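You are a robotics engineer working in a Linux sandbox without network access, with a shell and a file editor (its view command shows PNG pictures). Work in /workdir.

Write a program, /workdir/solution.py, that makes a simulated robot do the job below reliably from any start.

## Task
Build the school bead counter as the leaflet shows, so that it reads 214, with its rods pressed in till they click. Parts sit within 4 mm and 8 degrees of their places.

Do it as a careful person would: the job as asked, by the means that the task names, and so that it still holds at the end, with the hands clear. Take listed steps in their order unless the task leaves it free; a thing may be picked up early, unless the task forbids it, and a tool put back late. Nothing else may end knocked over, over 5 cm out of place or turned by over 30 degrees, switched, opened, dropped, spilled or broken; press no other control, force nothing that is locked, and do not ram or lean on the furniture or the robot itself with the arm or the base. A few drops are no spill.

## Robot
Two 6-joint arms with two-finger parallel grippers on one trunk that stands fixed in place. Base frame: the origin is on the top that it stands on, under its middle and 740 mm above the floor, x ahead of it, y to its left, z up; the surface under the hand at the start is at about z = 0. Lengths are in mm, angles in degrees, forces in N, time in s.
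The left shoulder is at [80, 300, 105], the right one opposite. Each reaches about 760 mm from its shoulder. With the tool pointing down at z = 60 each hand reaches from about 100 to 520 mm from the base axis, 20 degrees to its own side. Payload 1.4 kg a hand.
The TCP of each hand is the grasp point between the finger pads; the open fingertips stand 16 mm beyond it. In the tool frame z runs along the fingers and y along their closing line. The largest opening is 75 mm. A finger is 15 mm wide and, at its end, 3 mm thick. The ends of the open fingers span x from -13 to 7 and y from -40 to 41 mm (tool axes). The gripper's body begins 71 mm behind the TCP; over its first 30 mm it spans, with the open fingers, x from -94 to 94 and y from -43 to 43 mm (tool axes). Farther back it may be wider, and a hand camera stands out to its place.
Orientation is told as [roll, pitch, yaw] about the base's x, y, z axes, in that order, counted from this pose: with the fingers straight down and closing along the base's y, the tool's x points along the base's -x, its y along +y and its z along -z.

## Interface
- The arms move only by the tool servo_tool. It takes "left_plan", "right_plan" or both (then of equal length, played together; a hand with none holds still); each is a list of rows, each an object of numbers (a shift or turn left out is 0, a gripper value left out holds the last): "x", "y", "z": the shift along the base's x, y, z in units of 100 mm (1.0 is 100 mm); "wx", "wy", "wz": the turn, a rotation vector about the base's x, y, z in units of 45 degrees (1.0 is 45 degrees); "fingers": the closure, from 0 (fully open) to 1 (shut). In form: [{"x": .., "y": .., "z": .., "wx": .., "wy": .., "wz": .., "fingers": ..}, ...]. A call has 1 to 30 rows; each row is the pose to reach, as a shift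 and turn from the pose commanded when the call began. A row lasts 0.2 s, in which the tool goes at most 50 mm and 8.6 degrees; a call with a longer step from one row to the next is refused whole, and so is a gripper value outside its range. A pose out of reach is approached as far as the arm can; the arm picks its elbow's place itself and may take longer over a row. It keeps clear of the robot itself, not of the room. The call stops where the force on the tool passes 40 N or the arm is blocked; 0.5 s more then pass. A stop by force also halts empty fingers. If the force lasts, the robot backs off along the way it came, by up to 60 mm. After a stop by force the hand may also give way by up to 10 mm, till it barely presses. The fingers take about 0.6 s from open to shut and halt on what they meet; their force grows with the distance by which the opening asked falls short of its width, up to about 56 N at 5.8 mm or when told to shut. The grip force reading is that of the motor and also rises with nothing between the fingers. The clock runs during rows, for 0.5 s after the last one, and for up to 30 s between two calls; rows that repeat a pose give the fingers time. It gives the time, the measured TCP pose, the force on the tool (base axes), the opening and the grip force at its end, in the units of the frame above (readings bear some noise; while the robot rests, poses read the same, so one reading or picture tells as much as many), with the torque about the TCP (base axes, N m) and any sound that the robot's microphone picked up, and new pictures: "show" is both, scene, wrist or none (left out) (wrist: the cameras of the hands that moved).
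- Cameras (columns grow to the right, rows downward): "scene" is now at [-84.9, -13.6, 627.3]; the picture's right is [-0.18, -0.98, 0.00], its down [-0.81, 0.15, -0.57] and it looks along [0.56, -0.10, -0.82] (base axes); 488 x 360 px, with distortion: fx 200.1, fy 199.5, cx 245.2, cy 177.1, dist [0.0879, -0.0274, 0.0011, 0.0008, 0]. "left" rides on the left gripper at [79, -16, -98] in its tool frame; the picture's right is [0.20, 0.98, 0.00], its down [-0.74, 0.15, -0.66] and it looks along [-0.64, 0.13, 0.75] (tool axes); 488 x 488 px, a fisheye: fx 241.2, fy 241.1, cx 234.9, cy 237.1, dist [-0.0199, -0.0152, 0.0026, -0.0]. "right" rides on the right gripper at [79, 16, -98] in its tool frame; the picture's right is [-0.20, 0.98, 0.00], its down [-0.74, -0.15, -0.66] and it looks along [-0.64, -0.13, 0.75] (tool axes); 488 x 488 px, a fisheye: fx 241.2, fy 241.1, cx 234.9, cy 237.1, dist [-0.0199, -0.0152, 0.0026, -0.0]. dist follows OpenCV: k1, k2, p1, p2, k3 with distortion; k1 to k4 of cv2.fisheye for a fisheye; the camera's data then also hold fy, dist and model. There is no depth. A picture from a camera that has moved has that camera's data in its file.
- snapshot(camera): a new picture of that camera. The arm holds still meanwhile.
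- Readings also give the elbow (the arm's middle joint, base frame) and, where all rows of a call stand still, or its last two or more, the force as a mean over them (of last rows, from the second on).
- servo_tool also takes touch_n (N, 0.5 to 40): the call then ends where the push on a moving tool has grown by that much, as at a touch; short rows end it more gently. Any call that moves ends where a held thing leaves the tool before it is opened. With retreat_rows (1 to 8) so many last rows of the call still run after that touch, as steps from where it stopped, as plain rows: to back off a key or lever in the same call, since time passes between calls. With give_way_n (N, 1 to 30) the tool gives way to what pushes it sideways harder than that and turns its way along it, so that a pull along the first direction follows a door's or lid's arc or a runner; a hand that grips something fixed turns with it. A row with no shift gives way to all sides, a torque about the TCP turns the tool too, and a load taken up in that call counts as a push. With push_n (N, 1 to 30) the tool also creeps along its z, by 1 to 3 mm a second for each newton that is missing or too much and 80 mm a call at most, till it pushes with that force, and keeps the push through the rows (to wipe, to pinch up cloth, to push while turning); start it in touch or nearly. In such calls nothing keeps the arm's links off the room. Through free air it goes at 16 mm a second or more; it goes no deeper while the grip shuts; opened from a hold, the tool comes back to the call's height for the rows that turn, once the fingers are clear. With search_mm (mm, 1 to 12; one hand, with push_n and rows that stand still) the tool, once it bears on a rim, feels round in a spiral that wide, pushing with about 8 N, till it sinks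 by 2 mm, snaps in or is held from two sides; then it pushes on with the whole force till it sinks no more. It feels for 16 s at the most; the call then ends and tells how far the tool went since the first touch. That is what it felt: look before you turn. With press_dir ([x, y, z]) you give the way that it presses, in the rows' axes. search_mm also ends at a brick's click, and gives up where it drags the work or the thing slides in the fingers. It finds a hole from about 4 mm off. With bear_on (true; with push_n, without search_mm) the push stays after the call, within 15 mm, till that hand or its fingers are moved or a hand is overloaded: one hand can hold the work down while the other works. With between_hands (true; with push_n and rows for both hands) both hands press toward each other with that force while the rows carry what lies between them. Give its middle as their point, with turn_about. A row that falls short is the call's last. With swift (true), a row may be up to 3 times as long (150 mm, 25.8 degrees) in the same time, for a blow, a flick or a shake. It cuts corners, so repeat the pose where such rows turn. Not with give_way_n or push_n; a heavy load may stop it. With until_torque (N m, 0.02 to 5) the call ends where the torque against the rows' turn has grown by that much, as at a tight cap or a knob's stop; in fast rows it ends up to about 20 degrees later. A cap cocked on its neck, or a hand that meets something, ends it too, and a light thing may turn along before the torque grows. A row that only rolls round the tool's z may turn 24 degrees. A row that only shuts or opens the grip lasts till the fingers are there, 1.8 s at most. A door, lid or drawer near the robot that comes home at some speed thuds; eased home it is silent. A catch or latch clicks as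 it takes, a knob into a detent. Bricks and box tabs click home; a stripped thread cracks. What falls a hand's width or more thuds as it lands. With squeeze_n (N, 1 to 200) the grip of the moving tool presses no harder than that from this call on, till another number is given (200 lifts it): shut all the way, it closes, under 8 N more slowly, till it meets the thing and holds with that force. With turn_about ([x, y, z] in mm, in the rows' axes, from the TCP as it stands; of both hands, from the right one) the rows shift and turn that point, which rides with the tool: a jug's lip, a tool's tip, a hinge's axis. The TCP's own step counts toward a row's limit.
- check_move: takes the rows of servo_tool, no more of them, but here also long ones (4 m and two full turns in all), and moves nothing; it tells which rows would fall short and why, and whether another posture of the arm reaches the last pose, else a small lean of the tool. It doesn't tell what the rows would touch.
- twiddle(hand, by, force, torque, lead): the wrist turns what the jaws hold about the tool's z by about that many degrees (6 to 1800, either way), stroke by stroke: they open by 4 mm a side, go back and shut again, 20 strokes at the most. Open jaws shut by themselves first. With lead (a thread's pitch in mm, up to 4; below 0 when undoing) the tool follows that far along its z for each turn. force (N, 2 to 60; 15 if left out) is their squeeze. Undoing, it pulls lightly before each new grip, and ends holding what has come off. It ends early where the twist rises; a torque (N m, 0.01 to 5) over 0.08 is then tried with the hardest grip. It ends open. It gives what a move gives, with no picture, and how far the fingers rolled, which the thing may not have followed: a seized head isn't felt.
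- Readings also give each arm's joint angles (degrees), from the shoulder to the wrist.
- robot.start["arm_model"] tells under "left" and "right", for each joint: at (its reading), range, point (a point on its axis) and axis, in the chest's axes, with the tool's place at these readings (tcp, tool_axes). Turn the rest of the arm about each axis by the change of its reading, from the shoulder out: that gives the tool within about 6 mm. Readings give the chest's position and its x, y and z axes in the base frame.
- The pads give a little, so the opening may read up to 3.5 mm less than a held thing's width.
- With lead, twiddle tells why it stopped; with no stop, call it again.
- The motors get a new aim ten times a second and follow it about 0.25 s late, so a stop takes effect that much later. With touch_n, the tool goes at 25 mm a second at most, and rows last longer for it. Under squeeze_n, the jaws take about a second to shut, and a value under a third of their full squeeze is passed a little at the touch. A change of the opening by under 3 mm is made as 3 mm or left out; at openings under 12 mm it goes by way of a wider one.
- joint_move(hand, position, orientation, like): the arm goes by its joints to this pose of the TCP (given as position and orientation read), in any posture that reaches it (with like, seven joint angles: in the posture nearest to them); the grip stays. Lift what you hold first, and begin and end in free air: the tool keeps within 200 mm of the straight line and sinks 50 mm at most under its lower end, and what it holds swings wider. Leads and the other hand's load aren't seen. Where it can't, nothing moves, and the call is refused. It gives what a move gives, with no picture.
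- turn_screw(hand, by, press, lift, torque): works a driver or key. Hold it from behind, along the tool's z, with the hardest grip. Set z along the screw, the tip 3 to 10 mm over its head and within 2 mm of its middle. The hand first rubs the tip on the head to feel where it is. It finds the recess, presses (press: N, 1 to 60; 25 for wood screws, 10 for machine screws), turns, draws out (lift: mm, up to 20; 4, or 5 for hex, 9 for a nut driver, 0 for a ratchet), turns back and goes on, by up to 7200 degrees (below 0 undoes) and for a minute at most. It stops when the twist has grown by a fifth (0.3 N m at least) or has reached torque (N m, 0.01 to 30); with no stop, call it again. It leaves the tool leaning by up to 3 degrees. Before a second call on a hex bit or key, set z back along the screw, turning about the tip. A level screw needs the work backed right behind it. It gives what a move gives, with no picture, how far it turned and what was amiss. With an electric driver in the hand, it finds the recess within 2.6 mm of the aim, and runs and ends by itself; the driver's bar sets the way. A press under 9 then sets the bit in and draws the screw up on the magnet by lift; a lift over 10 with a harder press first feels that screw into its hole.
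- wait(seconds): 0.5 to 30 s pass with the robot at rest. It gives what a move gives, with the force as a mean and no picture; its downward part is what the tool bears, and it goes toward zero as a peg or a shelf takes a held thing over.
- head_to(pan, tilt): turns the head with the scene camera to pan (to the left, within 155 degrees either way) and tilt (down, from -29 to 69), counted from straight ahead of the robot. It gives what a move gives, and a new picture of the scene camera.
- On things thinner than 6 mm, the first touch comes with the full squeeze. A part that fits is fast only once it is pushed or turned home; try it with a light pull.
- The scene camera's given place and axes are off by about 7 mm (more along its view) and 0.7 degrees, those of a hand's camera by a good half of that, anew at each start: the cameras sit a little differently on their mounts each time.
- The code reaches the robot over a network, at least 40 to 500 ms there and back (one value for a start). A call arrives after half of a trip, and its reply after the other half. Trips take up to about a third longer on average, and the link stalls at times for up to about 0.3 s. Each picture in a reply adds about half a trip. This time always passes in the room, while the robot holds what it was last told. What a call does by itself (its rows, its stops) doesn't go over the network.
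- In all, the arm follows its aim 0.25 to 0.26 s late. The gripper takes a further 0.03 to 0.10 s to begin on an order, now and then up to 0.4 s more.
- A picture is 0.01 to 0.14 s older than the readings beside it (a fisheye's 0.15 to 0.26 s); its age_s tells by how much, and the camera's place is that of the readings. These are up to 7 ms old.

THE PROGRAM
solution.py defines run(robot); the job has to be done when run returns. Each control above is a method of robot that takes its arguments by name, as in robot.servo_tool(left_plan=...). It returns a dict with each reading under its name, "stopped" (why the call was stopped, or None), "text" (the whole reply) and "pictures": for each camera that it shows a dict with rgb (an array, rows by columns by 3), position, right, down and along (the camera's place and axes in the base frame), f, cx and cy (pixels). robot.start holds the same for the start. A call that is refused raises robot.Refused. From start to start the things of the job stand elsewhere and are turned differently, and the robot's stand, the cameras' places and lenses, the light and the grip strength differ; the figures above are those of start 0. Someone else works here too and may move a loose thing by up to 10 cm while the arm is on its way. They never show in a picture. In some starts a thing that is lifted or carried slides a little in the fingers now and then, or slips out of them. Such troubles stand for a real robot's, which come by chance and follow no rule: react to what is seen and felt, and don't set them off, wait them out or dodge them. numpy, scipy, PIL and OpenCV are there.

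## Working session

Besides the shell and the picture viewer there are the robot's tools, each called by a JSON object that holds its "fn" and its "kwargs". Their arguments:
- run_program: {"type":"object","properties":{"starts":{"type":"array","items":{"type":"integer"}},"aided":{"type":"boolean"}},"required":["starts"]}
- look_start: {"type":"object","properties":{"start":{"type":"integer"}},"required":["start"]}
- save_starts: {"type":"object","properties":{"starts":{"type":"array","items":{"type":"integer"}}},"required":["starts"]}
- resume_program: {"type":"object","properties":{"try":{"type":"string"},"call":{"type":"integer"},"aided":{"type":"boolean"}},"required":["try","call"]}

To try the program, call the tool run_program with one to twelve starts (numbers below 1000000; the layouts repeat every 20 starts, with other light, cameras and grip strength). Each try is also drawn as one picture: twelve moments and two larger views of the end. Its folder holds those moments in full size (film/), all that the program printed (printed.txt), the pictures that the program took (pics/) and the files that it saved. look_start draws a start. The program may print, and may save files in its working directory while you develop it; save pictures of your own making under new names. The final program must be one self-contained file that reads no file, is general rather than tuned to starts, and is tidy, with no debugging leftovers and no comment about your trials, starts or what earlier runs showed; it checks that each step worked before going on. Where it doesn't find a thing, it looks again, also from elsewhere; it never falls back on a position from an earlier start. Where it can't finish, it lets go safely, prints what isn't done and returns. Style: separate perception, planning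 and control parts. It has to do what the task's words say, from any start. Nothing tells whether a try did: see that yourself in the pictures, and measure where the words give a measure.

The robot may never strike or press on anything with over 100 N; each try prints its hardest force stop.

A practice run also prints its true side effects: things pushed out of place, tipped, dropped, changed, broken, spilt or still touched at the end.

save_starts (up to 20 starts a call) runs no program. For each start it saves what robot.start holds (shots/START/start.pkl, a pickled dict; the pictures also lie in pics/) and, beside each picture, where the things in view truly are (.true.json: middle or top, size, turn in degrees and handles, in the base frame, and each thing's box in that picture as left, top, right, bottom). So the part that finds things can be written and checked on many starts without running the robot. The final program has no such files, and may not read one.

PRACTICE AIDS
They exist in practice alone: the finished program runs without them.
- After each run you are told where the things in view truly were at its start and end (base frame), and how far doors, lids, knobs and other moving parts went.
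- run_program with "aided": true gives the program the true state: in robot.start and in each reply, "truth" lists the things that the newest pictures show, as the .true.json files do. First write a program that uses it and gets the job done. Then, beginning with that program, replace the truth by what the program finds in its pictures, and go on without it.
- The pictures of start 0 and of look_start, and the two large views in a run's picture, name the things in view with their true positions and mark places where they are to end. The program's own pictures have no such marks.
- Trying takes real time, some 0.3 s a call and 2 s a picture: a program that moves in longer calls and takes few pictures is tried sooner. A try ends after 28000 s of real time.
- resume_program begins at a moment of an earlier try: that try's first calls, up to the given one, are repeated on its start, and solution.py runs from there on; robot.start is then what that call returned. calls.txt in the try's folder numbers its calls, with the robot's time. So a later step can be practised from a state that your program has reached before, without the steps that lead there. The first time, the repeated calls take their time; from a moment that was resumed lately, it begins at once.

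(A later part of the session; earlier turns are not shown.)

{"fn": "run_program", "kwargs": {"starts": [51,53,56,57,58,59,60,61,62,63,66,67], "aided": true}}

```text
start 51: the program ran to its end; ended at 566 s after 350 calls; force stops 0; side effects: none; picture: runs/018_start51/film.png
truly, at the start (base frame, mm): bead counter base middle [247.0, -127.0, 15.0], turned 83.0 degrees; red bead middle [175.0, 140.0, 7.0], turned -85.0 degrees; red bead middle [235.0, 52.0, 11.0], turned -90.0 degrees; yellow bead middle [277.0, 229.0, 7.0], turned 111.0 degrees; green bead middle [291.0, 172.0, 11.0], turned -90.0 degrees; green bead middle [221.0, 231.0, 7.0], turned 107.0 degrees; green bead middle [291.0, 76.0, 11.0], turned -90.0 degrees; green bead middle [291.0, 28.0, 11.0], turned -90.0 degrees; blue top rail middle [268.0, -388.0, 13.0], turned -101.0 degrees; wooden counter rod middle [316.0, -334.0, 81.0], turned -95.0 degrees; wooden counter rod middle [311.0, -388.0, 81.0], turned -95.0 degrees; wooden counter rod middle [307.0, -443.0, 81.0], turned -95.0 degrees; teal t-shirt middle [327.0, 369.0, 37.0], its own corners (two of the hem, then the upper outer ends) [[327.0, 289.0, 2.0], [316.0, 363.0, 1.0], [421.0, 418.0, 1.0], [244.0, 315.0, 1.0]], the middle of its top edge [341.0, 453.0, 5.0], 19% lying open; white rod tray middle [272.0, -385.0, 15.0], turned -95.0 degrees; bead counter leaflet middle [558.0, -140.0, 133.0], turned -91.0 degrees; white bead tray middle [263.0, 100.0, 7.0], turned -90.0 degrees
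truly, at the end (base frame, mm): bead counter base middle [247.0, -127.0, 15.0], turned 83.0 degrees; red bead middle [240.0, -187.0, 50.0], turned -61.0 degrees; red bead middle [240.0, -187.0, 37.0], turned -95.0 degrees; yellow bead middle [248.0, -127.0, 37.0], turned 56.0 degrees; green bead middle [254.0, -68.0, 63.0], turned -81.0 degrees; green bead middle [254.0, -68.0, 76.0], turned 87.0 degrees; green bead middle [254.0, -68.0, 50.0], turned -65.0 degrees; green bead middle [254.0, -67.0, 37.0], turned -81.0 degrees; blue top rail middle [248.0, -129.0, 159.0], turned 84.0 degrees; wooden counter rod middle [254.0, -68.0, 85.0], turned -37.0 degrees; wooden counter rod middle [248.0, -127.0, 85.0], turned -36.0 degrees; wooden counter rod middle [241.0, -187.0, 85.0], turned -21.0 degrees; teal t-shirt middle [327.0, 369.0, 37.0], its own corners (two of the hem, then the upper outer ends) [[327.0, 289.0, 2.0], [316.0, 363.0, 1.0], [421.0, 418.0, 1.0], [244.0, 315.0, 1.0]], the middle of its top edge [341.0, 453.0, 5.0], 19% lying open; white rod tray middle [272.0, -385.0, 15.0], turned -95.0 degrees; blue shorts middle [332.0, -659.0, 32.0], its own corners (two of the hem, then the upper outer ends) [[296.0, -698.0, 1.0], [412.0, -672.0, 1.0], [366.0, -624.0, 4.0], [334.0, -601.0, 1.0]], the middle of its top edge [361.0, -555.0, 20.0], 23% lying open; sealed plug carton middle [628.0, 475.0, 45.0], turned -84.0 degrees
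[347] The bead counter is built and reads 214.
calls 351 pics 86 cpu 86

start 53: the program ran to its end; ended at 538 s after 330 calls; force stops 0; side effects: none; picture: runs/018_start53/film.png
truly, at the start (base frame, mm): bead counter base middle [285.0, -204.0, 15.0], turned 41.0 degrees; red bead middle [201.0, 182.0, 7.0], turned -5.0 degrees; red bead middle [235.0, 2.0, 11.0], turned -90.0 degrees; yellow bead middle [235.0, 50.0, 11.0], turned -90.0 degrees; green bead middle [166.0, 73.0, 7.0], turned -50.0 degrees; green bead middle [298.0, 184.0, 7.0], turned -89.0 degrees; green bead middle [291.0, 26.0, 11.0], turned -90.0 degrees; green bead middle [291.0, -22.0, 11.0], turned -90.0 degrees; blue top rail middle [234.0, -435.0, 13.0], turned -87.0 degrees; wooden counter rod middle [303.0, -376.0, 81.0], turned -87.0 degrees; wooden counter rod middle [306.0, -431.0, 81.0], turned -87.0 degrees; wooden counter rod middle [309.0, -486.0, 81.0], turned -87.0 degrees; teal t-shirt middle [327.0, 320.0, 36.0], its own corners (two of the hem, then the upper outer ends) [[327.0, 239.0, 2.0], [316.0, 313.0, 1.0], [421.0, 368.0, 1.0], [244.0, 265.0, 1.0]], the middle of its top edge [341.0, 403.0, 5.0], 19% lying open; blue shorts middle [332.0, -709.0, 32.0], its own corners (two of the hem, then the upper outer ends) [[296.0, -748.0, 1.0], [412.0, -722.0, 1.0], [366.0, -674.0, 4.0], [334.0, -651.0, 1.0]], the middle of its top edge [361.0, -605.0, 20.0], 23% lying open; white rod tray middle [266.0, -433.0, 15.0], turned -87.0 degrees; sealed plug carton middle [628.0, 425.0, 45.0], turned -84.0 degrees
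truly, at the end (base frame, mm): bead counter base middle [285.0, -204.0, 15.0], turned 41.0 degrees; red bead middle [238.0, -244.0, 50.0], turned -67.0 degrees; red bead middle [240.0, -244.0, 37.0], turned -123.0 degrees; yellow bead middle [284.0, -204.0, 37.0], turned -93.0 degrees; green bead middle [330.0, -165.0, 63.0], turned -173.0 degrees; green bead middle [331.0, -165.0, 76.0], turned -152.0 degrees; green bead middle [330.0, -164.0, 50.0], turned -93.0 degrees; green bead middle [329.0, -165.0, 37.0], turned -108.0 degrees; blue top rail middle [284.0, -204.0, 159.0], turned 40.0 degrees; wooden counter rod middle [330.0, -165.0, 85.0], turned -49.0 degrees; wooden counter rod middle [284.0, -204.0, 85.0], turned -34.0 degrees; wooden counter rod middle [239.0, -243.0, 85.0], turned -34.0 degrees; white rod tray middle [266.0, -433.0, 15.0], turned -87.0 degrees; teal t-shirt middle [327.0, 320.0, 36.0], its own corners (two of the hem, then the upper outer ends) [[327.0, 239.0, 2.0], [316.0, 313.0, 1.0], [421.0, 368.0, 1.0], [244.0, 265.0, 1.0]], the middle of its top edge [341.0, 403.0, 5.0], 19% lying open; blue shorts middle [332.0, -709.0, 32.0], its own corners (two of the hem, then the upper outer ends) [[296.0, -748.0, 1.0], [412.0, -722.0, 1.0], [366.0, -674.0, 4.0], [334.0, -651.0, 1.0]], the middle of its top edge [361.0, -605.0, 20.0], 23% lying open; sealed plug carton middle [628.0, 425.0, 45.0], turned -84.0 degrees
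[328] The bead counter is built and reads 214.
calls 331 pics 74 cpu 71

start 56: the program ran to its end; ended at 539 s after 374 calls; force stops 0; side effects: none; picture: runs/018_start56/film.png
truly, at the start (base frame, mm): bead counter base middle [246.0, -85.0, 15.0], turned -32.0 degrees; red bead middle [121.0, 163.0, 7.0], turned 12.0 degrees; red bead middle [185.0, 102.0, 11.0], turned -90.0 degrees; yellow bead middle [185.0, 150.0, 11.0], turned -90.0 degrees; green bead middle [151.0, 287.0, 7.0], turned -170.0 degrees; green bead middle [241.0, 174.0, 11.0], turned -90.0 degrees; green bead middle [241.0, 126.0, 11.0], turned -90.0 degrees; green bead middle [241.0, 78.0, 11.0], turned -90.0 degrees; blue top rail middle [186.0, -348.0, 13.0], turned -90.0 degrees; wooden counter rod middle [258.0, -293.0, 81.0], turned -90.0 degrees; wooden counter rod middle [258.0, -348.0, 81.0], turned -90.0 degrees; wooden counter rod middle [258.0, -403.0, 81.0], turned -90.0 degrees; bead counter leaflet middle [521.0, -187.0, 133.0], turned -78.0 degrees; teal t-shirt middle [277.0, 419.0, 37.0], its own corners (two of the hem, then the upper outer ends) [[277.0, 339.0, 2.0], [266.0, 413.0, 1.0], [371.0, 468.0, 1.0], [194.0, 365.0, 1.0]], the middle of its top edge [291.0, 503.0, 5.0], 19% lying open; white rod tray middle [218.0, -348.0, 15.0], turned -90.0 degrees; white bead tray middle [213.0, 150.0, 7.0], turned -90.0 degrees
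truly, at the end (base frame, mm): bead counter base middle [246.0, -85.0, 15.0], turned -32.0 degrees; red bead middle [195.0, -54.0, 50.0], turned -95.0 degrees; red bead middle [195.0, -53.0, 37.0], turned -92.0 degrees; yellow bead middle [246.0, -85.0, 37.0], turned -76.0 degrees; green bead middle [296.0, -117.0, 76.0], turned 144.0 degrees; green bead middle [297.0, -117.0, 63.0], turned -76.0 degrees; green bead middle [297.0, -117.0, 50.0], turned -106.0 degrees; green bead middle [297.0, -116.0, 37.0], turned -91.0 degrees; blue top rail middle [244.0, -84.0, 159.0], turned -33.0 degrees; wooden counter rod middle [195.0, -53.0, 85.0], turned -32.0 degrees; wooden counter rod middle [245.0, -85.0, 85.0], turned -32.0 degrees; wooden counter rod middle [296.0, -117.0, 85.0], turned -17.0 degrees; teal t-shirt middle [277.0, 419.0, 37.0], its own corners (two of the hem, then the upper outer ends) [[277.0, 339.0, 2.0], [266.0, 413.0, 1.0], [371.0, 468.0, 1.0], [194.0, 365.0, 1.0]], the middle of its top edge [291.0, 503.0, 5.0], 19% lying open; blue shorts middle [282.0, -609.0, 32.0], its own corners (two of the hem, then the upper outer ends) [[246.0, -648.0, 1.0], [362.0, -622.0, 1.0], [316.0, -574.0, 4.0], [284.0, -551.0, 1.0]], the middle of its top edge [311.0, -505.0, 20.0], 23% lying open; white rod tray middle [218.0, -347.0, 15.0], turned -90.0 degrees; sealed plug carton middle [578.0, 525.0, 45.0], turned -84.0 degrees
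[371] The bead counter is built and reads 214.
calls 375 pics 84 cpu 97

start 57: the program ran to its end; ended at 453 s after 312 calls; force stops 0; side effects: none; picture: runs/018_start57/film.png
truly, at the start (base frame, mm): bead counter base middle [244.0, -149.0, 15.0], turned 29.0 degrees; red bead middle [235.0, 148.0, 11.0], turned -90.0 degrees; red bead middle [235.0, 52.0, 11.0], turned -90.0 degrees; yellow bead middle [235.0, 100.0, 11.0], turned -90.0 degrees; green bead middle [166.0, 131.0, 7.0], turned -166.0 degrees; green bead middle [307.0, 236.0, 7.0], turned 88.0 degrees; green bead middle [291.0, 76.0, 11.0], turned -90.0 degrees; green bead middle [291.0, 28.0, 11.0], turned -90.0 degrees; blue top rail middle [238.0, -373.0, 13.0], turned -94.0 degrees; wooden counter rod middle [313.0, -323.0, 81.0], turned -94.0 degrees; wooden counter rod middle [310.0, -378.0, 81.0], turned -94.0 degrees; wooden counter rod middle [306.0, -433.0, 81.0], turned -94.0 degrees; teal t-shirt middle [327.0, 369.0, 37.0], its own corners (two of the hem, then the upper outer ends) [[327.0, 289.0, 2.0], [316.0, 363.0, 1.0], [421.0, 418.0, 1.0], [244.0, 315.0, 1.0]], the middle of its top edge [341.0, 453.0, 5.0], 19% lying open; white rod tray middle [270.0, -375.0, 15.0], turned -94.0 degrees; bead counter leaflet middle [614.0, -143.0, 133.0], turned -91.0 degrees; white bead tray middle [263.0, 100.0, 7.0], turned -90.0 degrees
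truly, at the end (base frame, mm): bead counter base middle [244.0, -149.0, 15.0], turned 29.0 degrees; red bead middle [190.0, -179.0, 50.0], turned -91.0 degrees; red bead middle [190.0, -179.0, 37.0], turned -91.0 degrees; yellow bead middle [244.0, -150.0, 37.0], turned -77.0 degrees; green bead middle [296.0, -120.0, 63.0], turned -137.0 degrees; green bead middle [296.0, -120.0, 76.0], turned 54.0 degrees; green bead middle [296.0, -120.0, 50.0], turned -77.0 degrees; green bead middle [296.0, -121.0, 37.0], turned -92.0 degrees; blue top rail middle [242.0, -151.0, 159.0], turned 30.0 degrees; wooden counter rod middle [295.0, -121.0, 85.0], turned -46.0 degrees; wooden counter rod middle [243.0, -150.0, 85.0], turned -31.0 degrees; wooden counter rod middle [190.0, -179.0, 85.0], turned -16.0 degrees; teal t-shirt middle [327.0, 369.0, 37.0], its own corners (two of the hem, then the upper outer ends) [[327.0, 289.0, 2.0], [316.0, 363.0, 1.0], [421.0, 418.0, 1.0], [244.0, 315.0, 1.0]], the middle of its top edge [341.0, 453.0, 5.0], 19% lying open; white rod tray middle [270.0, -375.0, 15.0], turned -94.0 degrees; blue shorts middle [332.0, -659.0, 32.0], its own corners (two of the hem, then the upper outer ends) [[296.0, -698.0, 1.0], [412.0, -672.0, 1.0], [366.0, -624.0, 4.0], [334.0, -601.0, 1.0]], the middle of its top edge [361.0, -555.0, 20.0], 23% lying open; sealed plug carton middle [628.0, 475.0, 45.0], turned -84.0 degrees
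[310] The bead counter is built and reads 214.
calls 313 pics 72 cpu 70

start 58: the program ran to its end; ended at 450 s after 309 calls; force stops 0; side effects: none; picture: runs/018_start58/film.png
truly, at the start (base frame, mm): bead counter base middle [236.0, -130.0, 15.0], turned -36.0 degrees; red bead middle [237.0, 183.0, 11.0], turned 24.0 degrees; red bead middle [235.0, 52.0, 11.0], turned -90.0 degrees; yellow bead middle [171.0, 187.0, 7.0], turned 110.0 degrees; green bead middle [291.0, 172.0, 11.0], turned -90.0 degrees; green bead middle [291.0, 124.0, 11.0], turned -90.0 degrees; green bead middle [291.0, 76.0, 11.0], turned -90.0 degrees; green bead middle [291.0, 28.0, 11.0], turned -90.0 degrees; blue top rail middle [243.0, -405.0, 13.0], turned -82.0 degrees; wooden counter rod middle [307.0, -341.0, 81.0], turned -82.0 degrees; wooden counter rod middle [314.0, -396.0, 81.0], turned -82.0 degrees; wooden counter rod middle [322.0, -450.0, 81.0], turned -82.0 degrees; teal t-shirt middle [327.0, 369.0, 37.0], its own corners (two of the hem, then the upper outer ends) [[327.0, 289.0, 2.0], [316.0, 363.0, 1.0], [421.0, 418.0, 1.0], [244.0, 315.0, 1.0]], the middle of its top edge [341.0, 453.0, 5.0], 19% lying open; white rod tray middle [275.0, -401.0, 15.0], turned -82.0 degrees; bead counter leaflet middle [560.0, -154.0, 133.0], turned -101.0 degrees; white bead tray middle [263.0, 100.0, 7.0], turned -90.0 degrees
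truly, at the end (base frame, mm): bead counter base middle [236.0, -130.0, 15.0], turned -36.0 degrees; red bead middle [187.0, -95.0, 50.0], turned -13.0 degrees; red bead middle [187.0, -95.0, 37.0], turned -66.0 degrees; yellow bead middle [236.0, -130.0, 37.0], turned -2.0 degrees; green bead middle [284.0, -165.0, 76.0], turned -111.0 degrees; green bead middle [285.0, -165.0, 63.0], turned -96.0 degrees; green bead middle [285.0, -165.0, 50.0], turned -97.0 degrees; green bead middle [285.0, -165.0, 37.0], turned -111.0 degrees; blue top rail middle [236.0, -130.0, 159.0], turned -36.0 degrees; wooden counter rod middle [187.0, -94.0, 85.0], turned -21.0 degrees; wooden counter rod middle [236.0, -130.0, 85.0], turned -21.0 degrees; wooden counter rod middle [284.0, -165.0, 85.0], turned -36.0 degrees; teal t-shirt middle [327.0, 369.0, 37.0], its own corners (two of the hem, then the upper outer ends) [[327.0, 289.0, 2.0], [316.0, 363.0, 1.0], [421.0, 418.0, 1.0], [244.0, 315.0, 1.0]], the middle of its top edge [341.0, 453.0, 5.0], 19% lying open; white rod tray middle [275.0, -401.0, 15.0], turned -82.0 degrees; blue shorts middle [332.0, -659.0, 32.0], its own corners (two of the hem, then the upper outer ends) [[296.0, -698.0, 1.0], [412.0, -672.0, 1.0], [366.0, -624.0, 4.0], [334.0, -601.0, 1.0]], the middle of its top edge [361.0, -555.0, 20.0], 23% lying open; sealed plug carton middle [628.0, 475.0, 45.0], turned -84.0 degrees
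[307] The bead counter is built and reads 214.
calls 310 pics 73 cpu 78

start 59: the program ran to its end; ended at 586 s after 433 calls; force stops 0; side effects: none; picture: runs/018_start59/film.png
truly, at the start (base frame, mm): bead counter base middle [190.0, -97.0, 15.0], turned -136.0 degrees; red bead middle [120.0, 193.0, 7.0], turned 124.0 degrees; red bead middle [185.0, 102.0, 11.0], turned -90.0 degrees; yellow bead middle [185.0, 150.0, 11.0], turned -90.0 degrees; green bead middle [243.0, 235.0, 11.0], turned -177.0 degrees; green bead middle [168.0, 283.0, 7.0], turned 100.0 degrees; green bead middle [241.0, 126.0, 11.0], turned -90.0 degrees; green bead middle [241.0, 78.0, 11.0], turned -90.0 degrees; blue top rail middle [191.0, -340.0, 13.0], turned -90.0 degrees; wooden counter rod middle [263.0, -285.0, 81.0], turned -90.0 degrees; wooden counter rod middle [263.0, -340.0, 81.0], turned -90.0 degrees; wooden counter rod middle [263.0, -395.0, 81.0], turned -90.0 degrees; teal t-shirt middle [277.0, 419.0, 37.0], its own corners (two of the hem, then the upper outer ends) [[277.0, 339.0, 2.0], [266.0, 413.0, 1.0], [371.0, 468.0, 1.0], [194.0, 365.0, 1.0]], the middle of its top edge [291.0, 503.0, 5.0], 19% lying open; white rod tray middle [223.0, -340.0, 15.0], turned -90.0 degrees; white bead tray middle [213.0, 150.0, 7.0], turned -90.0 degrees; bead counter leaflet middle [553.0, -82.0, 133.0], turned -90.0 degrees
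truly, at the end (base frame, mm): bead counter base middle [190.0, -97.0, 15.0], turned -136.0 degrees; red bead middle [233.0, -55.0, 50.0], turned 48.0 degrees; red bead middle [234.0, -55.0, 37.0], turned -107.0 degrees; yellow bead middle [190.0, -97.0, 37.0], turned -61.0 degrees; green bead middle [147.0, -139.0, 63.0], turned 136.0 degrees; green bead middle [147.0, -139.0, 76.0], turned -39.0 degrees; green bead middle [147.0, -139.0, 50.0], turned -62.0 degrees; green bead middle [147.0, -139.0, 37.0], turned -76.0 degrees; blue top rail middle [188.0, -98.0, 159.0], turned 45.0 degrees; wooden counter rod middle [232.0, -55.0, 85.0], turned -32.0 degrees; wooden counter rod middle [189.0, -97.0, 85.0], turned -16.0 degrees; wooden counter rod middle [147.0, -139.0, 85.0], turned -1.0 degrees; teal t-shirt middle [277.0, 419.0, 37.0], its own corners (two of the hem, then the upper outer ends) [[277.0, 339.0, 2.0], [266.0, 413.0, 1.0], [371.0, 468.0, 1.0], [194.0, 365.0, 1.0]], the middle of its top edge [291.0, 503.0, 5.0], 19% lying open; blue shorts middle [282.0, -609.0, 32.0], its own corners (two of the hem, then the upper outer ends) [[246.0, -648.0, 1.0], [362.0, -622.0, 1.0], [316.0, -574.0, 4.0], [284.0, -551.0, 1.0]], the middle of its top edge [311.0, -505.0, 20.0], 23% lying open; white rod tray middle [223.0, -339.0, 15.0], turned -90.0 degrees; sealed plug carton middle [578.0, 525.0, 45.0], turned -84.0 degrees
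[430] The bead counter is built and reads 214.
calls 434 pics 74 cpu 100

start 60: the program ran to its end; ended at 484 s after 307 calls; force stops 0; side effects: none; picture: runs/018_start60/film.png
truly, at the start (base frame, mm): bead counter base middle [239.0, -201.0, 15.0], turned -23.0 degrees; red bead middle [119.0, 154.0, 7.0], turned -70.0 degrees; red bead middle [185.0, 2.0, 11.0], turned -90.0 degrees; yellow bead middle [200.0, 182.0, 7.0], turned 8.0 degrees; green bead middle [257.0, 179.0, 7.0], turned -72.0 degrees; green bead middle [176.0, 101.0, 11.0], turned 90.0 degrees; green bead middle [241.0, 26.0, 11.0], turned -90.0 degrees; green bead middle [241.0, -22.0, 11.0], turned -90.0 degrees; blue top rail middle [188.0, -428.0, 13.0], turned -88.0 degrees; wooden counter rod middle [258.0, -370.0, 81.0], turned -88.0 degrees; wooden counter rod middle [260.0, -425.0, 81.0], turned -88.0 degrees; wooden counter rod middle [262.0, -480.0, 81.0], turned -88.0 degrees; blue shorts middle [282.0, -709.0, 32.0], its own corners (two of the hem, then the upper outer ends) [[246.0, -748.0, 1.0], [362.0, -722.0, 1.0], [316.0, -674.0, 4.0], [284.0, -651.0, 1.0]], the middle of its top edge [311.0, -605.0, 20.0], 23% lying open; teal t-shirt middle [277.0, 320.0, 36.0], its own corners (two of the hem, then the upper outer ends) [[277.0, 239.0, 2.0], [266.0, 313.0, 1.0], [371.0, 368.0, 1.0], [194.0, 265.0, 1.0]], the middle of its top edge [291.0, 403.0, 5.0], 19% lying open; white rod tray middle [220.0, -427.0, 15.0], turned -88.0 degrees; sealed plug carton middle [578.0, 425.0, 45.0], turned -84.0 degrees
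truly, at the end (base frame, mm): bead counter base middle [239.0, -201.0, 15.0], turned -23.0 degrees; red bead middle [183.0, -178.0, 50.0], turned 178.0 degrees; red bead middle [183.0, -178.0, 37.0], turned -98.0 degrees; yellow bead middle [238.0, -201.0, 37.0], turned -53.0 degrees; green bead middle [294.0, -224.0, 76.0], turned -140.0 degrees; green bead middle [294.0, -224.0, 63.0], turned 112.0 degrees; green bead middle [294.0, -224.0, 50.0], turned -98.0 degrees; green bead middle [294.0, -225.0, 37.0], turned -113.0 degrees; blue top rail middle [237.0, -200.0, 159.0], turned -21.0 degrees; wooden counter rod middle [182.0, -178.0, 85.0], turned -24.0 degrees; wooden counter rod middle [294.0, -224.0, 85.0], turned -23.0 degrees; white rod tray middle [221.0, -426.0, 15.0], turned -88.0 degrees; teal t-shirt middle [277.0, 320.0, 36.0], its own corners (two of the hem, then the upper outer ends) [[277.0, 239.0, 2.0], [266.0, 313.0, 1.0], [371.0, 368.0, 1.0], [194.0, 265.0, 1.0]], the middle of its top edge [291.0, 403.0, 5.0], 19% lying open; blue shorts middle [282.0, -709.0, 32.0], its own corners (two of the hem, then the upper outer ends) [[246.0, -748.0, 1.0], [362.0, -722.0, 1.0], [316.0, -674.0, 4.0], [284.0, -651.0, 1.0]], the middle of its top edge [311.0, -605.0, 20.0], 23% lying open; sealed plug carton middle [578.0, 425.0, 45.0], turned -84.0 degrees
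[305] The bead counter is built and reads 214.
calls 308 pics 71 cpu 68

start 61: the program ran to its end; ended at 491 s after 315 calls; force stops 0; side effects: none; picture: runs/018_start61/film.png
truly, at the start (base frame, mm): bead counter base middle [291.0, -162.0, 15.0], turned -124.0 degrees; red bead middle [307.0, 227.0, 7.0], turned -118.0 degrees; red bead middle [311.0, 72.0, 11.0], turned 0.0 degrees; yellow bead middle [263.0, 72.0, 11.0], turned 0.0 degrees; green bead middle [183.0, 232.0, 7.0], turned -27.0 degrees; green bead middle [239.0, 128.0, 11.0], turned 0.0 degrees; green bead middle [287.0, 128.0, 11.0], turned 0.0 degrees; green bead middle [335.0, 128.0, 11.0], turned 0.0 degrees; blue top rail middle [241.0, -390.0, 13.0], turned -90.0 degrees; wooden counter rod middle [313.0, -335.0, 81.0], turned -90.0 degrees; wooden counter rod middle [313.0, -390.0, 81.0], turned -90.0 degrees; wooden counter rod middle [313.0, -445.0, 81.0], turned -90.0 degrees; teal t-shirt middle [327.0, 369.0, 37.0], its own corners (two of the hem, then the upper outer ends) [[327.0, 289.0, 2.0], [316.0, 363.0, 1.0], [421.0, 418.0, 1.0], [244.0, 315.0, 1.0]], the middle of its top edge [341.0, 453.0, 5.0], 19% lying open; white rod tray middle [273.0, -390.0, 15.0], turned -90.0 degrees; white bead tray middle [263.0, 100.0, 7.0], turned 0.0 degrees; bead counter leaflet middle [562.0, -51.0, 133.0], turned -80.0 degrees
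truly, at the end (base frame, mm): bead counter base middle [291.0, -162.0, 15.0], turned -124.0 degrees; red bead middle [325.0, -112.0, 50.0], turned -153.0 degrees; red bead middle [325.0, -112.0, 37.0], turned -4.0 degrees; yellow bead middle [291.0, -162.0, 37.0], turned -34.0 degrees; green bead middle [258.0, -212.0, 76.0], turned -78.0 degrees; green bead middle [258.0, -212.0, 37.0], turned -19.0 degrees; green bead middle [258.0, -212.0, 50.0], turned -19.0 degrees; green bead middle [258.0, -212.0, 63.0], turned -19.0 degrees; blue top rail middle [290.0, -163.0, 159.0], turned 56.0 degrees; wooden counter rod middle [324.0, -113.0, 85.0], turned -34.0 degrees; wooden counter rod middle [291.0, -162.0, 85.0], turned -48.0 degrees; wooden counter rod middle [257.0, -212.0, 85.0], turned -34.0 degrees; teal t-shirt middle [327.0, 369.0, 37.0], its own corners (two of the hem, then the upper outer ends) [[327.0, 289.0, 2.0], [316.0, 363.0, 1.0], [421.0, 418.0, 1.0], [244.0, 315.0, 1.0]], the middle of its top edge [341.0, 453.0, 5.0], 19% lying open; white rod tray middle [273.0, -390.0, 15.0], turned -90.0 degrees; blue shorts middle [332.0, -659.0, 32.0], its own corners (two of the hem, then the upper outer ends) [[296.0, -698.0, 1.0], [412.0, -672.0, 1.0], [366.0, -624.0, 4.0], [334.0, -601.0, 1.0]], the middle of its top edge [361.0, -555.0, 20.0], 23% lying open; sealed plug carton middle [628.0, 475.0, 45.0], turned -84.0 degrees
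[313] The bead counter is built and reads 214.
calls 316 pics 73 cpu 72

start 62: the program ran to its end; ended at 615 s after 440 calls; force stops 0; side effects: none; picture: runs/018_start62/film.png
truly, at the start (base frame, mm): bead counter base middle [191.0, -39.0, 15.0], turned 133.0 degrees; red bead middle [228.0, 276.0, 11.0], turned 29.0 degrees; red bead middle [235.0, 152.0, 11.0], turned -90.0 degrees; yellow bead middle [235.0, 200.0, 11.0], turned -90.0 degrees; green bead middle [169.0, 202.0, 7.0], turned -153.0 degrees; green bead middle [290.0, 244.0, 11.0], turned 81.0 degrees; green bead middle [291.0, 176.0, 11.0], turned -90.0 degrees; green bead middle [291.0, 128.0, 11.0], turned -90.0 degrees; blue top rail middle [241.0, -290.0, 13.0], turned -90.0 degrees; wooden counter rod middle [313.0, -235.0, 81.0], turned -90.0 degrees; wooden counter rod middle [313.0, -290.0, 81.0], turned -89.0 degrees; wooden counter rod middle [313.0, -345.0, 81.0], turned -90.0 degrees; white rod tray middle [273.0, -290.0, 15.0], turned -90.0 degrees; white bead tray middle [263.0, 200.0, 7.0], turned -90.0 degrees; teal t-shirt middle [327.0, 469.0, 37.0], its own corners (two of the hem, then the upper outer ends) [[327.0, 389.0, 2.0], [316.0, 463.0, 1.0], [421.0, 518.0, 1.0], [244.0, 415.0, 1.0]], the middle of its top edge [341.0, 553.0, 5.0], 19% lying open; blue shorts middle [332.0, -559.0, 32.0], its own corners (two of the hem, then the upper outer ends) [[296.0, -598.0, 1.0], [412.0, -572.0, 1.0], [366.0, -524.0, 4.0], [334.0, -501.0, 1.0]], the middle of its top edge [361.0, -455.0, 20.0], 23% lying open
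truly, at the end (base frame, mm): bead counter base middle [191.0, -39.0, 15.0], turned 133.0 degrees; red bead middle [231.0, -83.0, 50.0], turned -64.0 degrees; red bead middle [231.0, -84.0, 37.0], turned -107.0 degrees; yellow bead middle [190.0, -39.0, 37.0], turned -63.0 degrees; green bead middle [150.0, 5.0, 50.0], turned 130.0 degrees; green bead middle [151.0, 5.0, 76.0], turned 19.0 degrees; green bead middle [150.0, 5.0, 63.0], turned -48.0 degrees; green bead middle [150.0, 5.0, 37.0], turned -62.0 degrees; blue top rail middle [191.0, -39.0, 159.0], turned -48.0 degrees; wooden counter rod middle [150.0, 5.0, 85.0], turned -32.0 degrees; wooden counter rod middle [191.0, -39.0, 85.0], turned -30.0 degrees; wooden counter rod middle [231.0, -83.0, 85.0], turned -17.0 degrees; teal t-shirt middle [327.0, 469.0, 37.0], its own corners (two of the hem, then the upper outer ends) [[327.0, 389.0, 2.0], [316.0, 463.0, 1.0], [421.0, 518.0, 1.0], [244.0, 415.0, 1.0]], the middle of its top edge [341.0, 553.0, 5.0], 19% lying open; blue shorts middle [332.0, -559.0, 32.0], its own corners (two of the hem, then the upper outer ends) [[296.0, -598.0, 1.0], [412.0, -572.0, 1.0], [366.0, -524.0, 4.0], [334.0, -501.0, 1.0]], the middle of its top edge [361.0, -455.0, 20.0], 23% lying open; white rod tray middle [273.0, -290.0, 15.0], turned -90.0 degrees; white bead tray middle [263.0, 200.0, 7.0], turned -90.0 degrees
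[437] The bead counter is built and reads 214.
calls 441 pics 92 cpu 93

start 63: the program ran to its end; ended at 649 s after 453 calls; force stops 0; side effects: none; picture: runs/018_start63/film.png
truly, at the start (base frame, mm): bead counter base middle [234.0, -47.0, 15.0], turned 178.0 degrees; red bead middle [117.0, 221.0, 7.0], turned 39.0 degrees; red bead middle [185.0, 152.0, 11.0], turned -90.0 degrees; yellow bead middle [185.0, 200.0, 11.0], turned -90.0 degrees; green bead middle [194.0, 332.0, 7.0], turned 145.0 degrees; green bead middle [183.0, 261.0, 11.0], turned -167.0 degrees; green bead middle [241.0, 176.0, 11.0], turned -90.0 degrees; green bead middle [241.0, 128.0, 11.0], turned -90.0 degrees; blue top rail middle [194.0, -265.0, 13.0], turned 73.0 degrees; wooden counter rod middle [260.0, -225.0, 81.0], turned -86.0 degrees; wooden counter rod middle [264.0, -280.0, 81.0], turned -86.0 degrees; wooden counter rod middle [267.0, -335.0, 81.0], turned -86.0 degrees; white rod tray middle [224.0, -283.0, 15.0], turned -86.0 degrees; teal t-shirt middle [277.0, 469.0, 37.0], its own corners (two of the hem, then the upper outer ends) [[277.0, 389.0, 2.0], [266.0, 463.0, 1.0], [371.0, 518.0, 1.0], [194.0, 415.0, 1.0]], the middle of its top edge [291.0, 553.0, 5.0], 19% lying open; bead counter leaflet middle [519.0, 90.0, 133.0], turned -83.0 degrees; white bead tray middle [213.0, 200.0, 7.0], turned -90.0 degrees
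truly, at the end (base frame, mm): bead counter base middle [234.0, -47.0, 15.0], turned 178.0 degrees; red bead middle [293.0, -50.0, 50.0], turned -71.0 degrees; red bead middle [293.0, -50.0, 37.0], turned -91.0 degrees; yellow bead middle [233.0, -48.0, 37.0], turned -63.0 degrees; green bead middle [173.0, -45.0, 76.0], turned -19.0 degrees; green bead middle [174.0, -44.0, 63.0], turned 177.0 degrees; green bead middle [174.0, -44.0, 50.0], turned -63.0 degrees; green bead middle [174.0, -45.0, 37.0], turned -78.0 degrees; blue top rail middle [232.0, -48.0, 159.0], turned -3.0 degrees; wooden counter rod middle [173.0, -44.0, 85.0], turned -48.0 degrees; wooden counter rod middle [233.0, -47.0, 85.0], turned -32.0 degrees; wooden counter rod middle [293.0, -50.0, 85.0], turned -33.0 degrees; teal t-shirt middle [277.0, 469.0, 37.0], its own corners (two of the hem, then the upper outer ends) [[277.0, 389.0, 2.0], [266.0, 463.0, 1.0], [371.0, 518.0, 1.0], [194.0, 415.0, 1.0]], the middle of its top edge [291.0, 553.0, 5.0], 19% lying open; blue shorts middle [282.0, -559.0, 32.0], its own corners (two of the hem, then the upper outer ends) [[246.0, -598.0, 1.0], [362.0, -572.0, 1.0], [316.0, -524.0, 4.0], [284.0, -501.0, 1.0]], the middle of its top edge [311.0, -455.0, 20.0], 23% lying open; white rod tray middle [224.0, -283.0, 15.0], turned -86.0 degrees; white bead tray middle [213.0, 200.0, 7.0], turned -90.0 degrees
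[401] setting the rail on: the rail lies otherwise than planned
[413] setting the rail on: the rail lies otherwise than planned
[450] The bead counter is built and reads 214.
calls 454 pics 78 cpu 105

start 66: the program ran to its end; ended at 570 s after 370 calls; force stops 0; side effects: none; picture: runs/018_start66/film.png
truly, at the start (base frame, mm): bead counter base middle [231.0, -130.0, 15.0], turned 103.0 degrees; red bead middle [185.0, 148.0, 11.0], turned -90.0 degrees; red bead middle [185.0, 52.0, 11.0], turned -90.0 degrees; yellow bead middle [129.0, 237.0, 7.0], turned -131.0 degrees; green bead middle [241.0, 172.0, 11.0], turned -90.0 degrees; green bead middle [241.0, 124.0, 11.0], turned -90.0 degrees; green bead middle [241.0, 76.0, 11.0], turned -90.0 degrees; green bead middle [241.0, 28.0, 11.0], turned -90.0 degrees; blue top rail middle [188.0, -369.0, 13.0], turned -102.0 degrees; wooden counter rod middle [269.0, -330.0, 81.0], turned -102.0 degrees; wooden counter rod middle [258.0, -384.0, 81.0], turned -102.0 degrees; wooden counter rod middle [246.0, -437.0, 81.0], turned -102.0 degrees; teal t-shirt middle [277.0, 369.0, 37.0], its own corners (two of the hem, then the upper outer ends) [[277.0, 289.0, 2.0], [266.0, 363.0, 1.0], [371.0, 418.0, 1.0], [194.0, 315.0, 1.0]], the middle of its top edge [291.0, 453.0, 5.0], 19% lying open; bead counter leaflet middle [547.0, -173.0, 133.0], turned -93.0 degrees; white rod tray middle [219.0, -375.0, 15.0], turned -102.0 degrees; sealed plug carton middle [578.0, 475.0, 45.0], turned -84.0 degrees
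truly, at the end (base frame, mm): bead counter base middle [231.0, -130.0, 15.0], turned 103.0 degrees; red bead middle [243.0, -188.0, 50.0], turned -92.0 degrees; yellow bead middle [232.0, -130.0, 37.0], turned 179.0 degrees; green bead middle [218.0, -72.0, 76.0], turned -77.0 degrees; green bead middle [218.0, -71.0, 63.0], turned -77.0 degrees; green bead middle [218.0, -71.0, 50.0], turned -77.0 degrees; green bead middle [218.0, -71.0, 37.0], turned -77.0 degrees; blue top rail middle [230.0, -129.0, 159.0], turned 101.0 degrees; wooden counter rod middle [218.0, -71.0, 85.0], turned -33.0 degrees; wooden counter rod middle [231.0, -130.0, 85.0], turned -33.0 degrees; wooden counter rod middle [243.0, -188.0, 85.0], turned -32.0 degrees; teal t-shirt middle [277.0, 369.0, 37.0], its own corners (two of the hem, then the upper outer ends) [[277.0, 289.0, 2.0], [266.0, 363.0, 1.0], [371.0, 418.0, 1.0], [194.0, 315.0, 1.0]], the middle of its top edge [291.0, 453.0, 5.0], 19% lying open; white rod tray middle [219.0, -376.0, 15.0], turned -102.0 degrees; blue shorts middle [282.0, -659.0, 32.0], its own corners (two of the hem, then the upper outer ends) [[246.0, -698.0, 1.0], [362.0, -672.0, 1.0], [316.0, -624.0, 4.0], [284.0, -601.0, 1.0]], the middle of its top edge [311.0, -555.0, 20.0], 23% lying open; sealed plug carton middle [578.0, 475.0, 45.0], turned -84.0 degrees; bead counter leaflet middle [547.0, -173.0, 133.0], turned -93.0 degrees
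[367] The bead counter is built and reads 214.
calls 371 pics 75 cpu 99

start 67: the program ran to its end; ended at 476 s after 322 calls; force stops 0; side effects: none; picture: runs/018_start67/film.png
truly, at the start (base frame, mm): bead counter base middle [267.0, -155.0, 15.0], turned 138.0 degrees; red bead middle [178.0, 106.0, 7.0], turned 12.0 degrees; red bead middle [235.0, 52.0, 11.0], turned -90.0 degrees; yellow bead middle [235.0, 100.0, 11.0], turned -90.0 degrees; green bead middle [222.0, 228.0, 7.0], turned 172.0 degrees; green bead middle [281.0, 226.0, 7.0], turned 125.0 degrees; green bead middle [291.0, 76.0, 11.0], turned -90.0 degrees; green bead middle [291.0, 28.0, 11.0], turned -90.0 degrees; blue top rail middle [268.0, -383.0, 13.0], turned 89.0 degrees; wooden counter rod middle [309.0, -338.0, 81.0], turned -93.0 degrees; wooden counter rod middle [306.0, -393.0, 81.0], turned -93.0 degrees; wooden counter rod middle [303.0, -448.0, 81.0], turned -93.0 degrees; teal t-shirt middle [327.0, 369.0, 37.0], its own corners (two of the hem, then the upper outer ends) [[327.0, 289.0, 2.0], [316.0, 363.0, 1.0], [421.0, 418.0, 1.0], [244.0, 315.0, 1.0]], the middle of its top edge [341.0, 453.0, 5.0], 19% lying open; bead counter leaflet middle [562.0, -210.0, 133.0], turned -75.0 degrees; white rod tray middle [266.0, -391.0, 15.0], turned -93.0 degrees; white bead tray middle [263.0, 100.0, 7.0], turned -90.0 degrees
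truly, at the end (base frame, mm): bead counter base middle [267.0, -155.0, 15.0], turned 138.0 degrees; red bead middle [311.0, -195.0, 50.0], turned -150.0 degrees; red bead middle [311.0, -195.0, 37.0], turned -118.0 degrees; yellow bead middle [268.0, -155.0, 37.0], turned -88.0 degrees; green bead middle [223.0, -115.0, 63.0], turned 129.0 degrees; green bead middle [223.0, -115.0, 76.0], turned 83.0 degrees; green bead middle [223.0, -115.0, 50.0], turned -73.0 degrees; green bead middle [223.0, -115.0, 37.0], turned -87.0 degrees; blue top rail middle [266.0, -155.0, 159.0], turned -43.0 degrees; wooden counter rod middle [223.0, -114.0, 85.0], turned -43.0 degrees; wooden counter rod middle [267.0, -155.0, 85.0], turned -42.0 degrees; wooden counter rod middle [311.0, -195.0, 85.0], turned -43.0 degrees; teal t-shirt middle [327.0, 369.0, 37.0], its own corners (two of the hem, then the upper outer ends) [[327.0, 289.0, 2.0], [316.0, 363.0, 1.0], [421.0, 418.0, 1.0], [244.0, 315.0, 1.0]], the middle of its top edge [341.0, 453.0, 5.0], 19% lying open; white rod tray middle [266.0, -391.0, 15.0], turned -93.0 degrees; blue shorts middle [332.0, -659.0, 32.0], its own corners (two of the hem, then the upper outer ends) [[296.0, -698.0, 1.0], [412.0, -672.0, 1.0], [366.0, -624.0, 4.0], [334.0, -601.0, 1.0]], the middle of its top edge [361.0, -555.0, 20.0], 23% lying open; sealed plug carton middle [628.0, 475.0, 45.0], turned -84.0 degrees
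[320] The bead counter is built and reads 214.
calls 323 pics 74 cpu 81
```

```bash
cd /workdir; wc -l src/*.py; cat dev/mk.sh; cat dev/fault.py; diff -r src /tmp/src_018 && echo same
```

```text
   335 src/10_geometry.py
   419 src/20_parts.py
   466 src/30_vision.py
   333 src/35_scene.py
   441 src/40_planning.py
   417 src/50_control.py
   160 src/60_task.py
  2571 total
#!/bin/bash
cd /workdir
case "$1" in final) cat src/*.py > solution.py;; "") cat src/*.py dev/dbg.py > solution.py;; *) cat src/*.py dev/dbg.py dev/$1.py > solution.py;; esac
python3 -m py_compile solution.py; wc -l solution.py

# ---------------- fault injection (practice only) ----------------
FP={};COUNT={}
def slip(hand,why):
    part=hand.arm.load;w=2*part.half[1];rb=hand.robot;FP.pop(type(part))
    print('FAULT',part.name,why,part.position())
    rb.servo_tool(**{hand.side+'_plan':[{'fingers':1-(w+10)/75}]*4})
    rep=rb.servo_tool(**{hand.side+'_plan':[{'fingers':1.0}]})
    hand.arm.moved_to(reading_of(rep,hand.side));hand.arm.opening=rep[hand.side+'_grip_width'];hand.aim=hand.arm.reading
    raise Setback('fault')
def due(hand,phase):
    p=hand.arm.load
    return p is not None and type(p) in FP and FP[type(p)][0]==phase and COUNT.get(type(p),0)>=FP[type(p)][1]
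hook(Scene,'grasped',lambda s,r,arm,p:COUNT.update({type(p):COUNT.get(type(p),0)+1}))
def at_rise(w,hand):
    if due(hand,'lift'):
        col=w.planner.column(hand.arm,hand.arm.pose());hand.follow(col[1:int(RNG.integers(3,len(col)+1))]);slip(hand,'lift')
    if due(hand,'side'):
        p=hand.arm.load;FP.pop(type(p));print('FAULT side')
        w.put_down(hand,[TippingSeat(q.body,q.local) for q in w.planner.resting_places(p)[:20]]);w.scene.dropped(p);raise Setback('fault')
hook(Worker,'rise',None,at_rise)
def at_follow(hand,poses,stride=38.,opening=None):
    if stride==45. and due(hand,'cruise'):
        hand.follow(poses[:max(1,int(len(poses)*RNG.uniform(.2,.8)))]);slip(hand,'cruise')
def at_push(hand,pose,stride,force=0.):
    if stride==4. and not force and due(hand,'over'): slip(hand,'over')
hook(Hand,'follow',None,at_follow);hook(Hand,'push',None,at_push)
def at_mate(w,hand,stance):
    if due(hand,'near'): slip(hand,'near')
hook(Worker,'mate',None,at_mate)
_press=Worker.press
def press(w,hand,stance):
    if due(hand,'weak'): FP.pop(Rod);print('FAULT weak');return
    _press(w,hand,stance)
Worker.press=press
_run2=_run
def _run(robot):
    global RNG
    RNG=np.random.default_rng(int(abs(robot.start['pictures']['scene']['position'][0])*10+abs(robot.start['pictures']['scene']['cx'])*100))
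    FP[Rod]=(RNG.choice(['lift','lift','cruise','over','weak','weak']),RNG.integers(1,4))
    FP[Bead]=(RNG.choice(['lift','cruise','over','near']),RNG.integers(1,8))
    FP[Rail]=(RNG.choice(['lift','cruise','over','side']),1)
    _run2(robot)
same
```

```bash
cd /workdir; cat src/60_task.py
```

```text
class Assembly:
    """The steps of the leaflet."""
    ATTEMPTS = 8

    def __init__(self, robot):
        self.robot, self.worker = robot, Worker(robot)
        self.scene, self.base = self.worker.scene, self.worker.scene.base

    def survey(self):
        """Finds the base and the beads, and calibrates both arms on them."""
        worker, scene = self.worker, self.scene
        right, left = worker.hands
        scene.first_overview(View(self.robot.start["pictures"]["scene"], worker.head))
        if self.base.lost or sum(not bead.lost for bead in scene.beads) < 3:
            worker.park(left)
            worker.park(right)
            scene.first_overview(worker.head_view())
        beads = [bead.position() for bead in scene.beads if not bead.lost]
        if self.base.lost or not beads:
            raise Setback("the base and the beads aren't to be seen")
        worker.rise(right)
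        worker.busy = left
        worker.calibrate(left, np.mean(beads, 0))
        worker.park(left)
        scene.note_hems(worker.head_view())
        worker.calibrate(right, self.base.position())
        scene.anchor(right.arm)

    def read_labels(self):
        """Looks at the base's long sides till it is clear which rod counts the hundreds."""
        base = self.base
        for side in (1, -1, 1, -1):
            self.worker.need(base)
            if abs(base.sense) < 3:
                self.worker.inspect(base, apply(base.pose(), side * base.half[1] * EY), side * base.pose()[:3, 1])
        if abs(base.sense) < 2:
            raise Setback("the labels on the base can't be read")

    def _start_rod(self, seat):
        """Has a hand hold a rod that is started in the seat; returns its stance."""
        worker, scene, base = self.worker, self.scene, self.base
        if base.rods[seat.hole]:
            return worker.regrip(base.rods[seat.hole], seat)
        worker.need(scene.rod_tray)
        if not (scene.holder.known or worker.inspect(scene.holder, scene.rod_tray.position())):
            raise Setback("the rods aren't to be seen")
        stance = worker.bring([rod for rod in scene.rods if rod not in base.rods], seat)
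        worker.mate(worker.busy, stance)
        return stance

    def fit_rod(self, hole):
        worker, base = self.worker, self.base
        worker.need(base)
        if not worker.heard("snap"):
            stance = self._start_rod(Seat(base, frame(base.mouth(hole) + Rod.half[2] * EZ), base.HOLE_DEPTH, hole))
            worker.press(worker.busy, stance)
            worker.let_go(worker.busy, stance.seat)
            if not worker.heard("snap"):
                self.scene.dropped(stance.part)
                raise Setback("the rod hasn't clicked")
        worker.look(worker.busy, base)

    def _check_seated(self, part, hole):
        """Makes sure that a part shows in the counter, or else that it lies nowhere else."""
        if not self.worker.confirm(part):
            self.scene.dropped(part)
            if not self.worker.locate(part):
                self.base.attach(part, hole)
            if part.parent is not self.base:
                raise Setback(f"the {part.name} has fallen off")

    def _slide_down(self, stance):
        self.worker.busy.push(stance.pose(-self.worker.planner.free_depth(stance, 70.0)), 10.0)
        self.worker.let_go(self.worker.busy, stance.seat)

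    def thread_bead(self, column, level):
        worker, base = self.worker, self.base
        worker.need(base)
        hole = base.hole_of(column)
        seat, stack = Seat(base.rods[hole], frame((Rod.half[2] + Bead.half[2]) * EZ), 40.0, hole), base.stacks[hole]
        if len(stack) == level:
            stance = worker.bring(self.scene.loose_beads(COLUMNS[column][0]), seat)
            worker.mate(worker.busy, stance)
            self._slide_down(stance)
        elif seat.gap(stack[-1]) > -seat.depth:
            self._slide_down(worker.regrip(stack[-1], seat))
        self._check_seated(base.stacks[hole][-1], hole)
        if seat.gap(base.stacks[hole][-1]) > -seat.depth:
            raise Setback("the bead has stuck at the top of its rod")

    def _rail_sits(self):
        """Whether both ends of the rail are down on the rods; in doubt it is looked at from other sides."""
        rail, base = self.scene.rail, self.base
        for _ in range(3 * (rail.parent is base)):
            if apply(rail.local_pose(), [base.PITCH * EX, -base.PITCH * EX])[:, 2].max() < base.place_for(rail)[2] + 3.5:
                return True
            self.worker.inspect(rail, rail.position())
        return False

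    def fit_rail(self):
        worker, rail, seat = self.worker, self.scene.rail, RailSeat(self.base)
        worker.need(self.base)
        if not self._rail_sits():
            stance = worker.bring([rail], seat)
            worker.mate(worker.busy, stance)
            worker.busy.push(stance.pose(-seat.depth), 4.0, 6.0)
            worker.let_go(worker.busy, seat)
        self._check_seated(rail, seat.hole)
        if not self._rail_sits():
            raise Setback("the rail doesn't sit on all three rods")

    def steps(self):
        """Yields each step's name and action, in the leaflet's order; an action that is run again does what is left."""
        yield "finding the parts", self.survey
        yield "reading the labels", self.read_labels
        for hole in sorted(range(3), key=lambda hole: -apply(self.base.pose(), self.base.mouth(hole))[1]):
            yield "pressing in a rod", functools.partial(self.fit_rod, hole)
        for column, (colour, count) in enumerate(COLUMNS):
            for level in range(count):
                yield f"threading a {colour} bead", functools.partial(self.thread_bead, column, level)
        yield "setting the rail on", self.fit_rail

    def attempt(self, name, action):
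        """Tries a step till it works; returns whether it did."""
        for hand in self.worker.hands:
            hand.sounds = ""
        for count in range(self.ATTEMPTS):
            try:
                if count:
                    self.worker.recover()
                action()
                return True
            except (Setback, self.robot.Refused) as setback:
                print(f"{name}: {setback}")
        return False

    def clear_hands(self):
        """Puts down what is still held, and parks both hands."""
        worker = self.worker
        if worker.mated:
            worker.let_go(worker.busy, worker.mated)
        worker.busy.relax()
        for hand in sorted(worker.hands, key=lambda hand: hand is not worker.busy):
            if hand.arm.load:
                worker.put_down(hand, worker.planner.resting_places(hand.arm.load))
            worker.park(hand)


def run(robot):
    assembly = Assembly(robot)
    for name, action in assembly.steps():
        if not assembly.attempt(name, action):
            print(f"Not done: {name}, and the steps after it.")
            break
    else:
        print("The bead counter is built and reads 214.")
    if not assembly.attempt("clearing the hands", assembly.clear_hands):
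        print("Not done: clearing the hands.")
```

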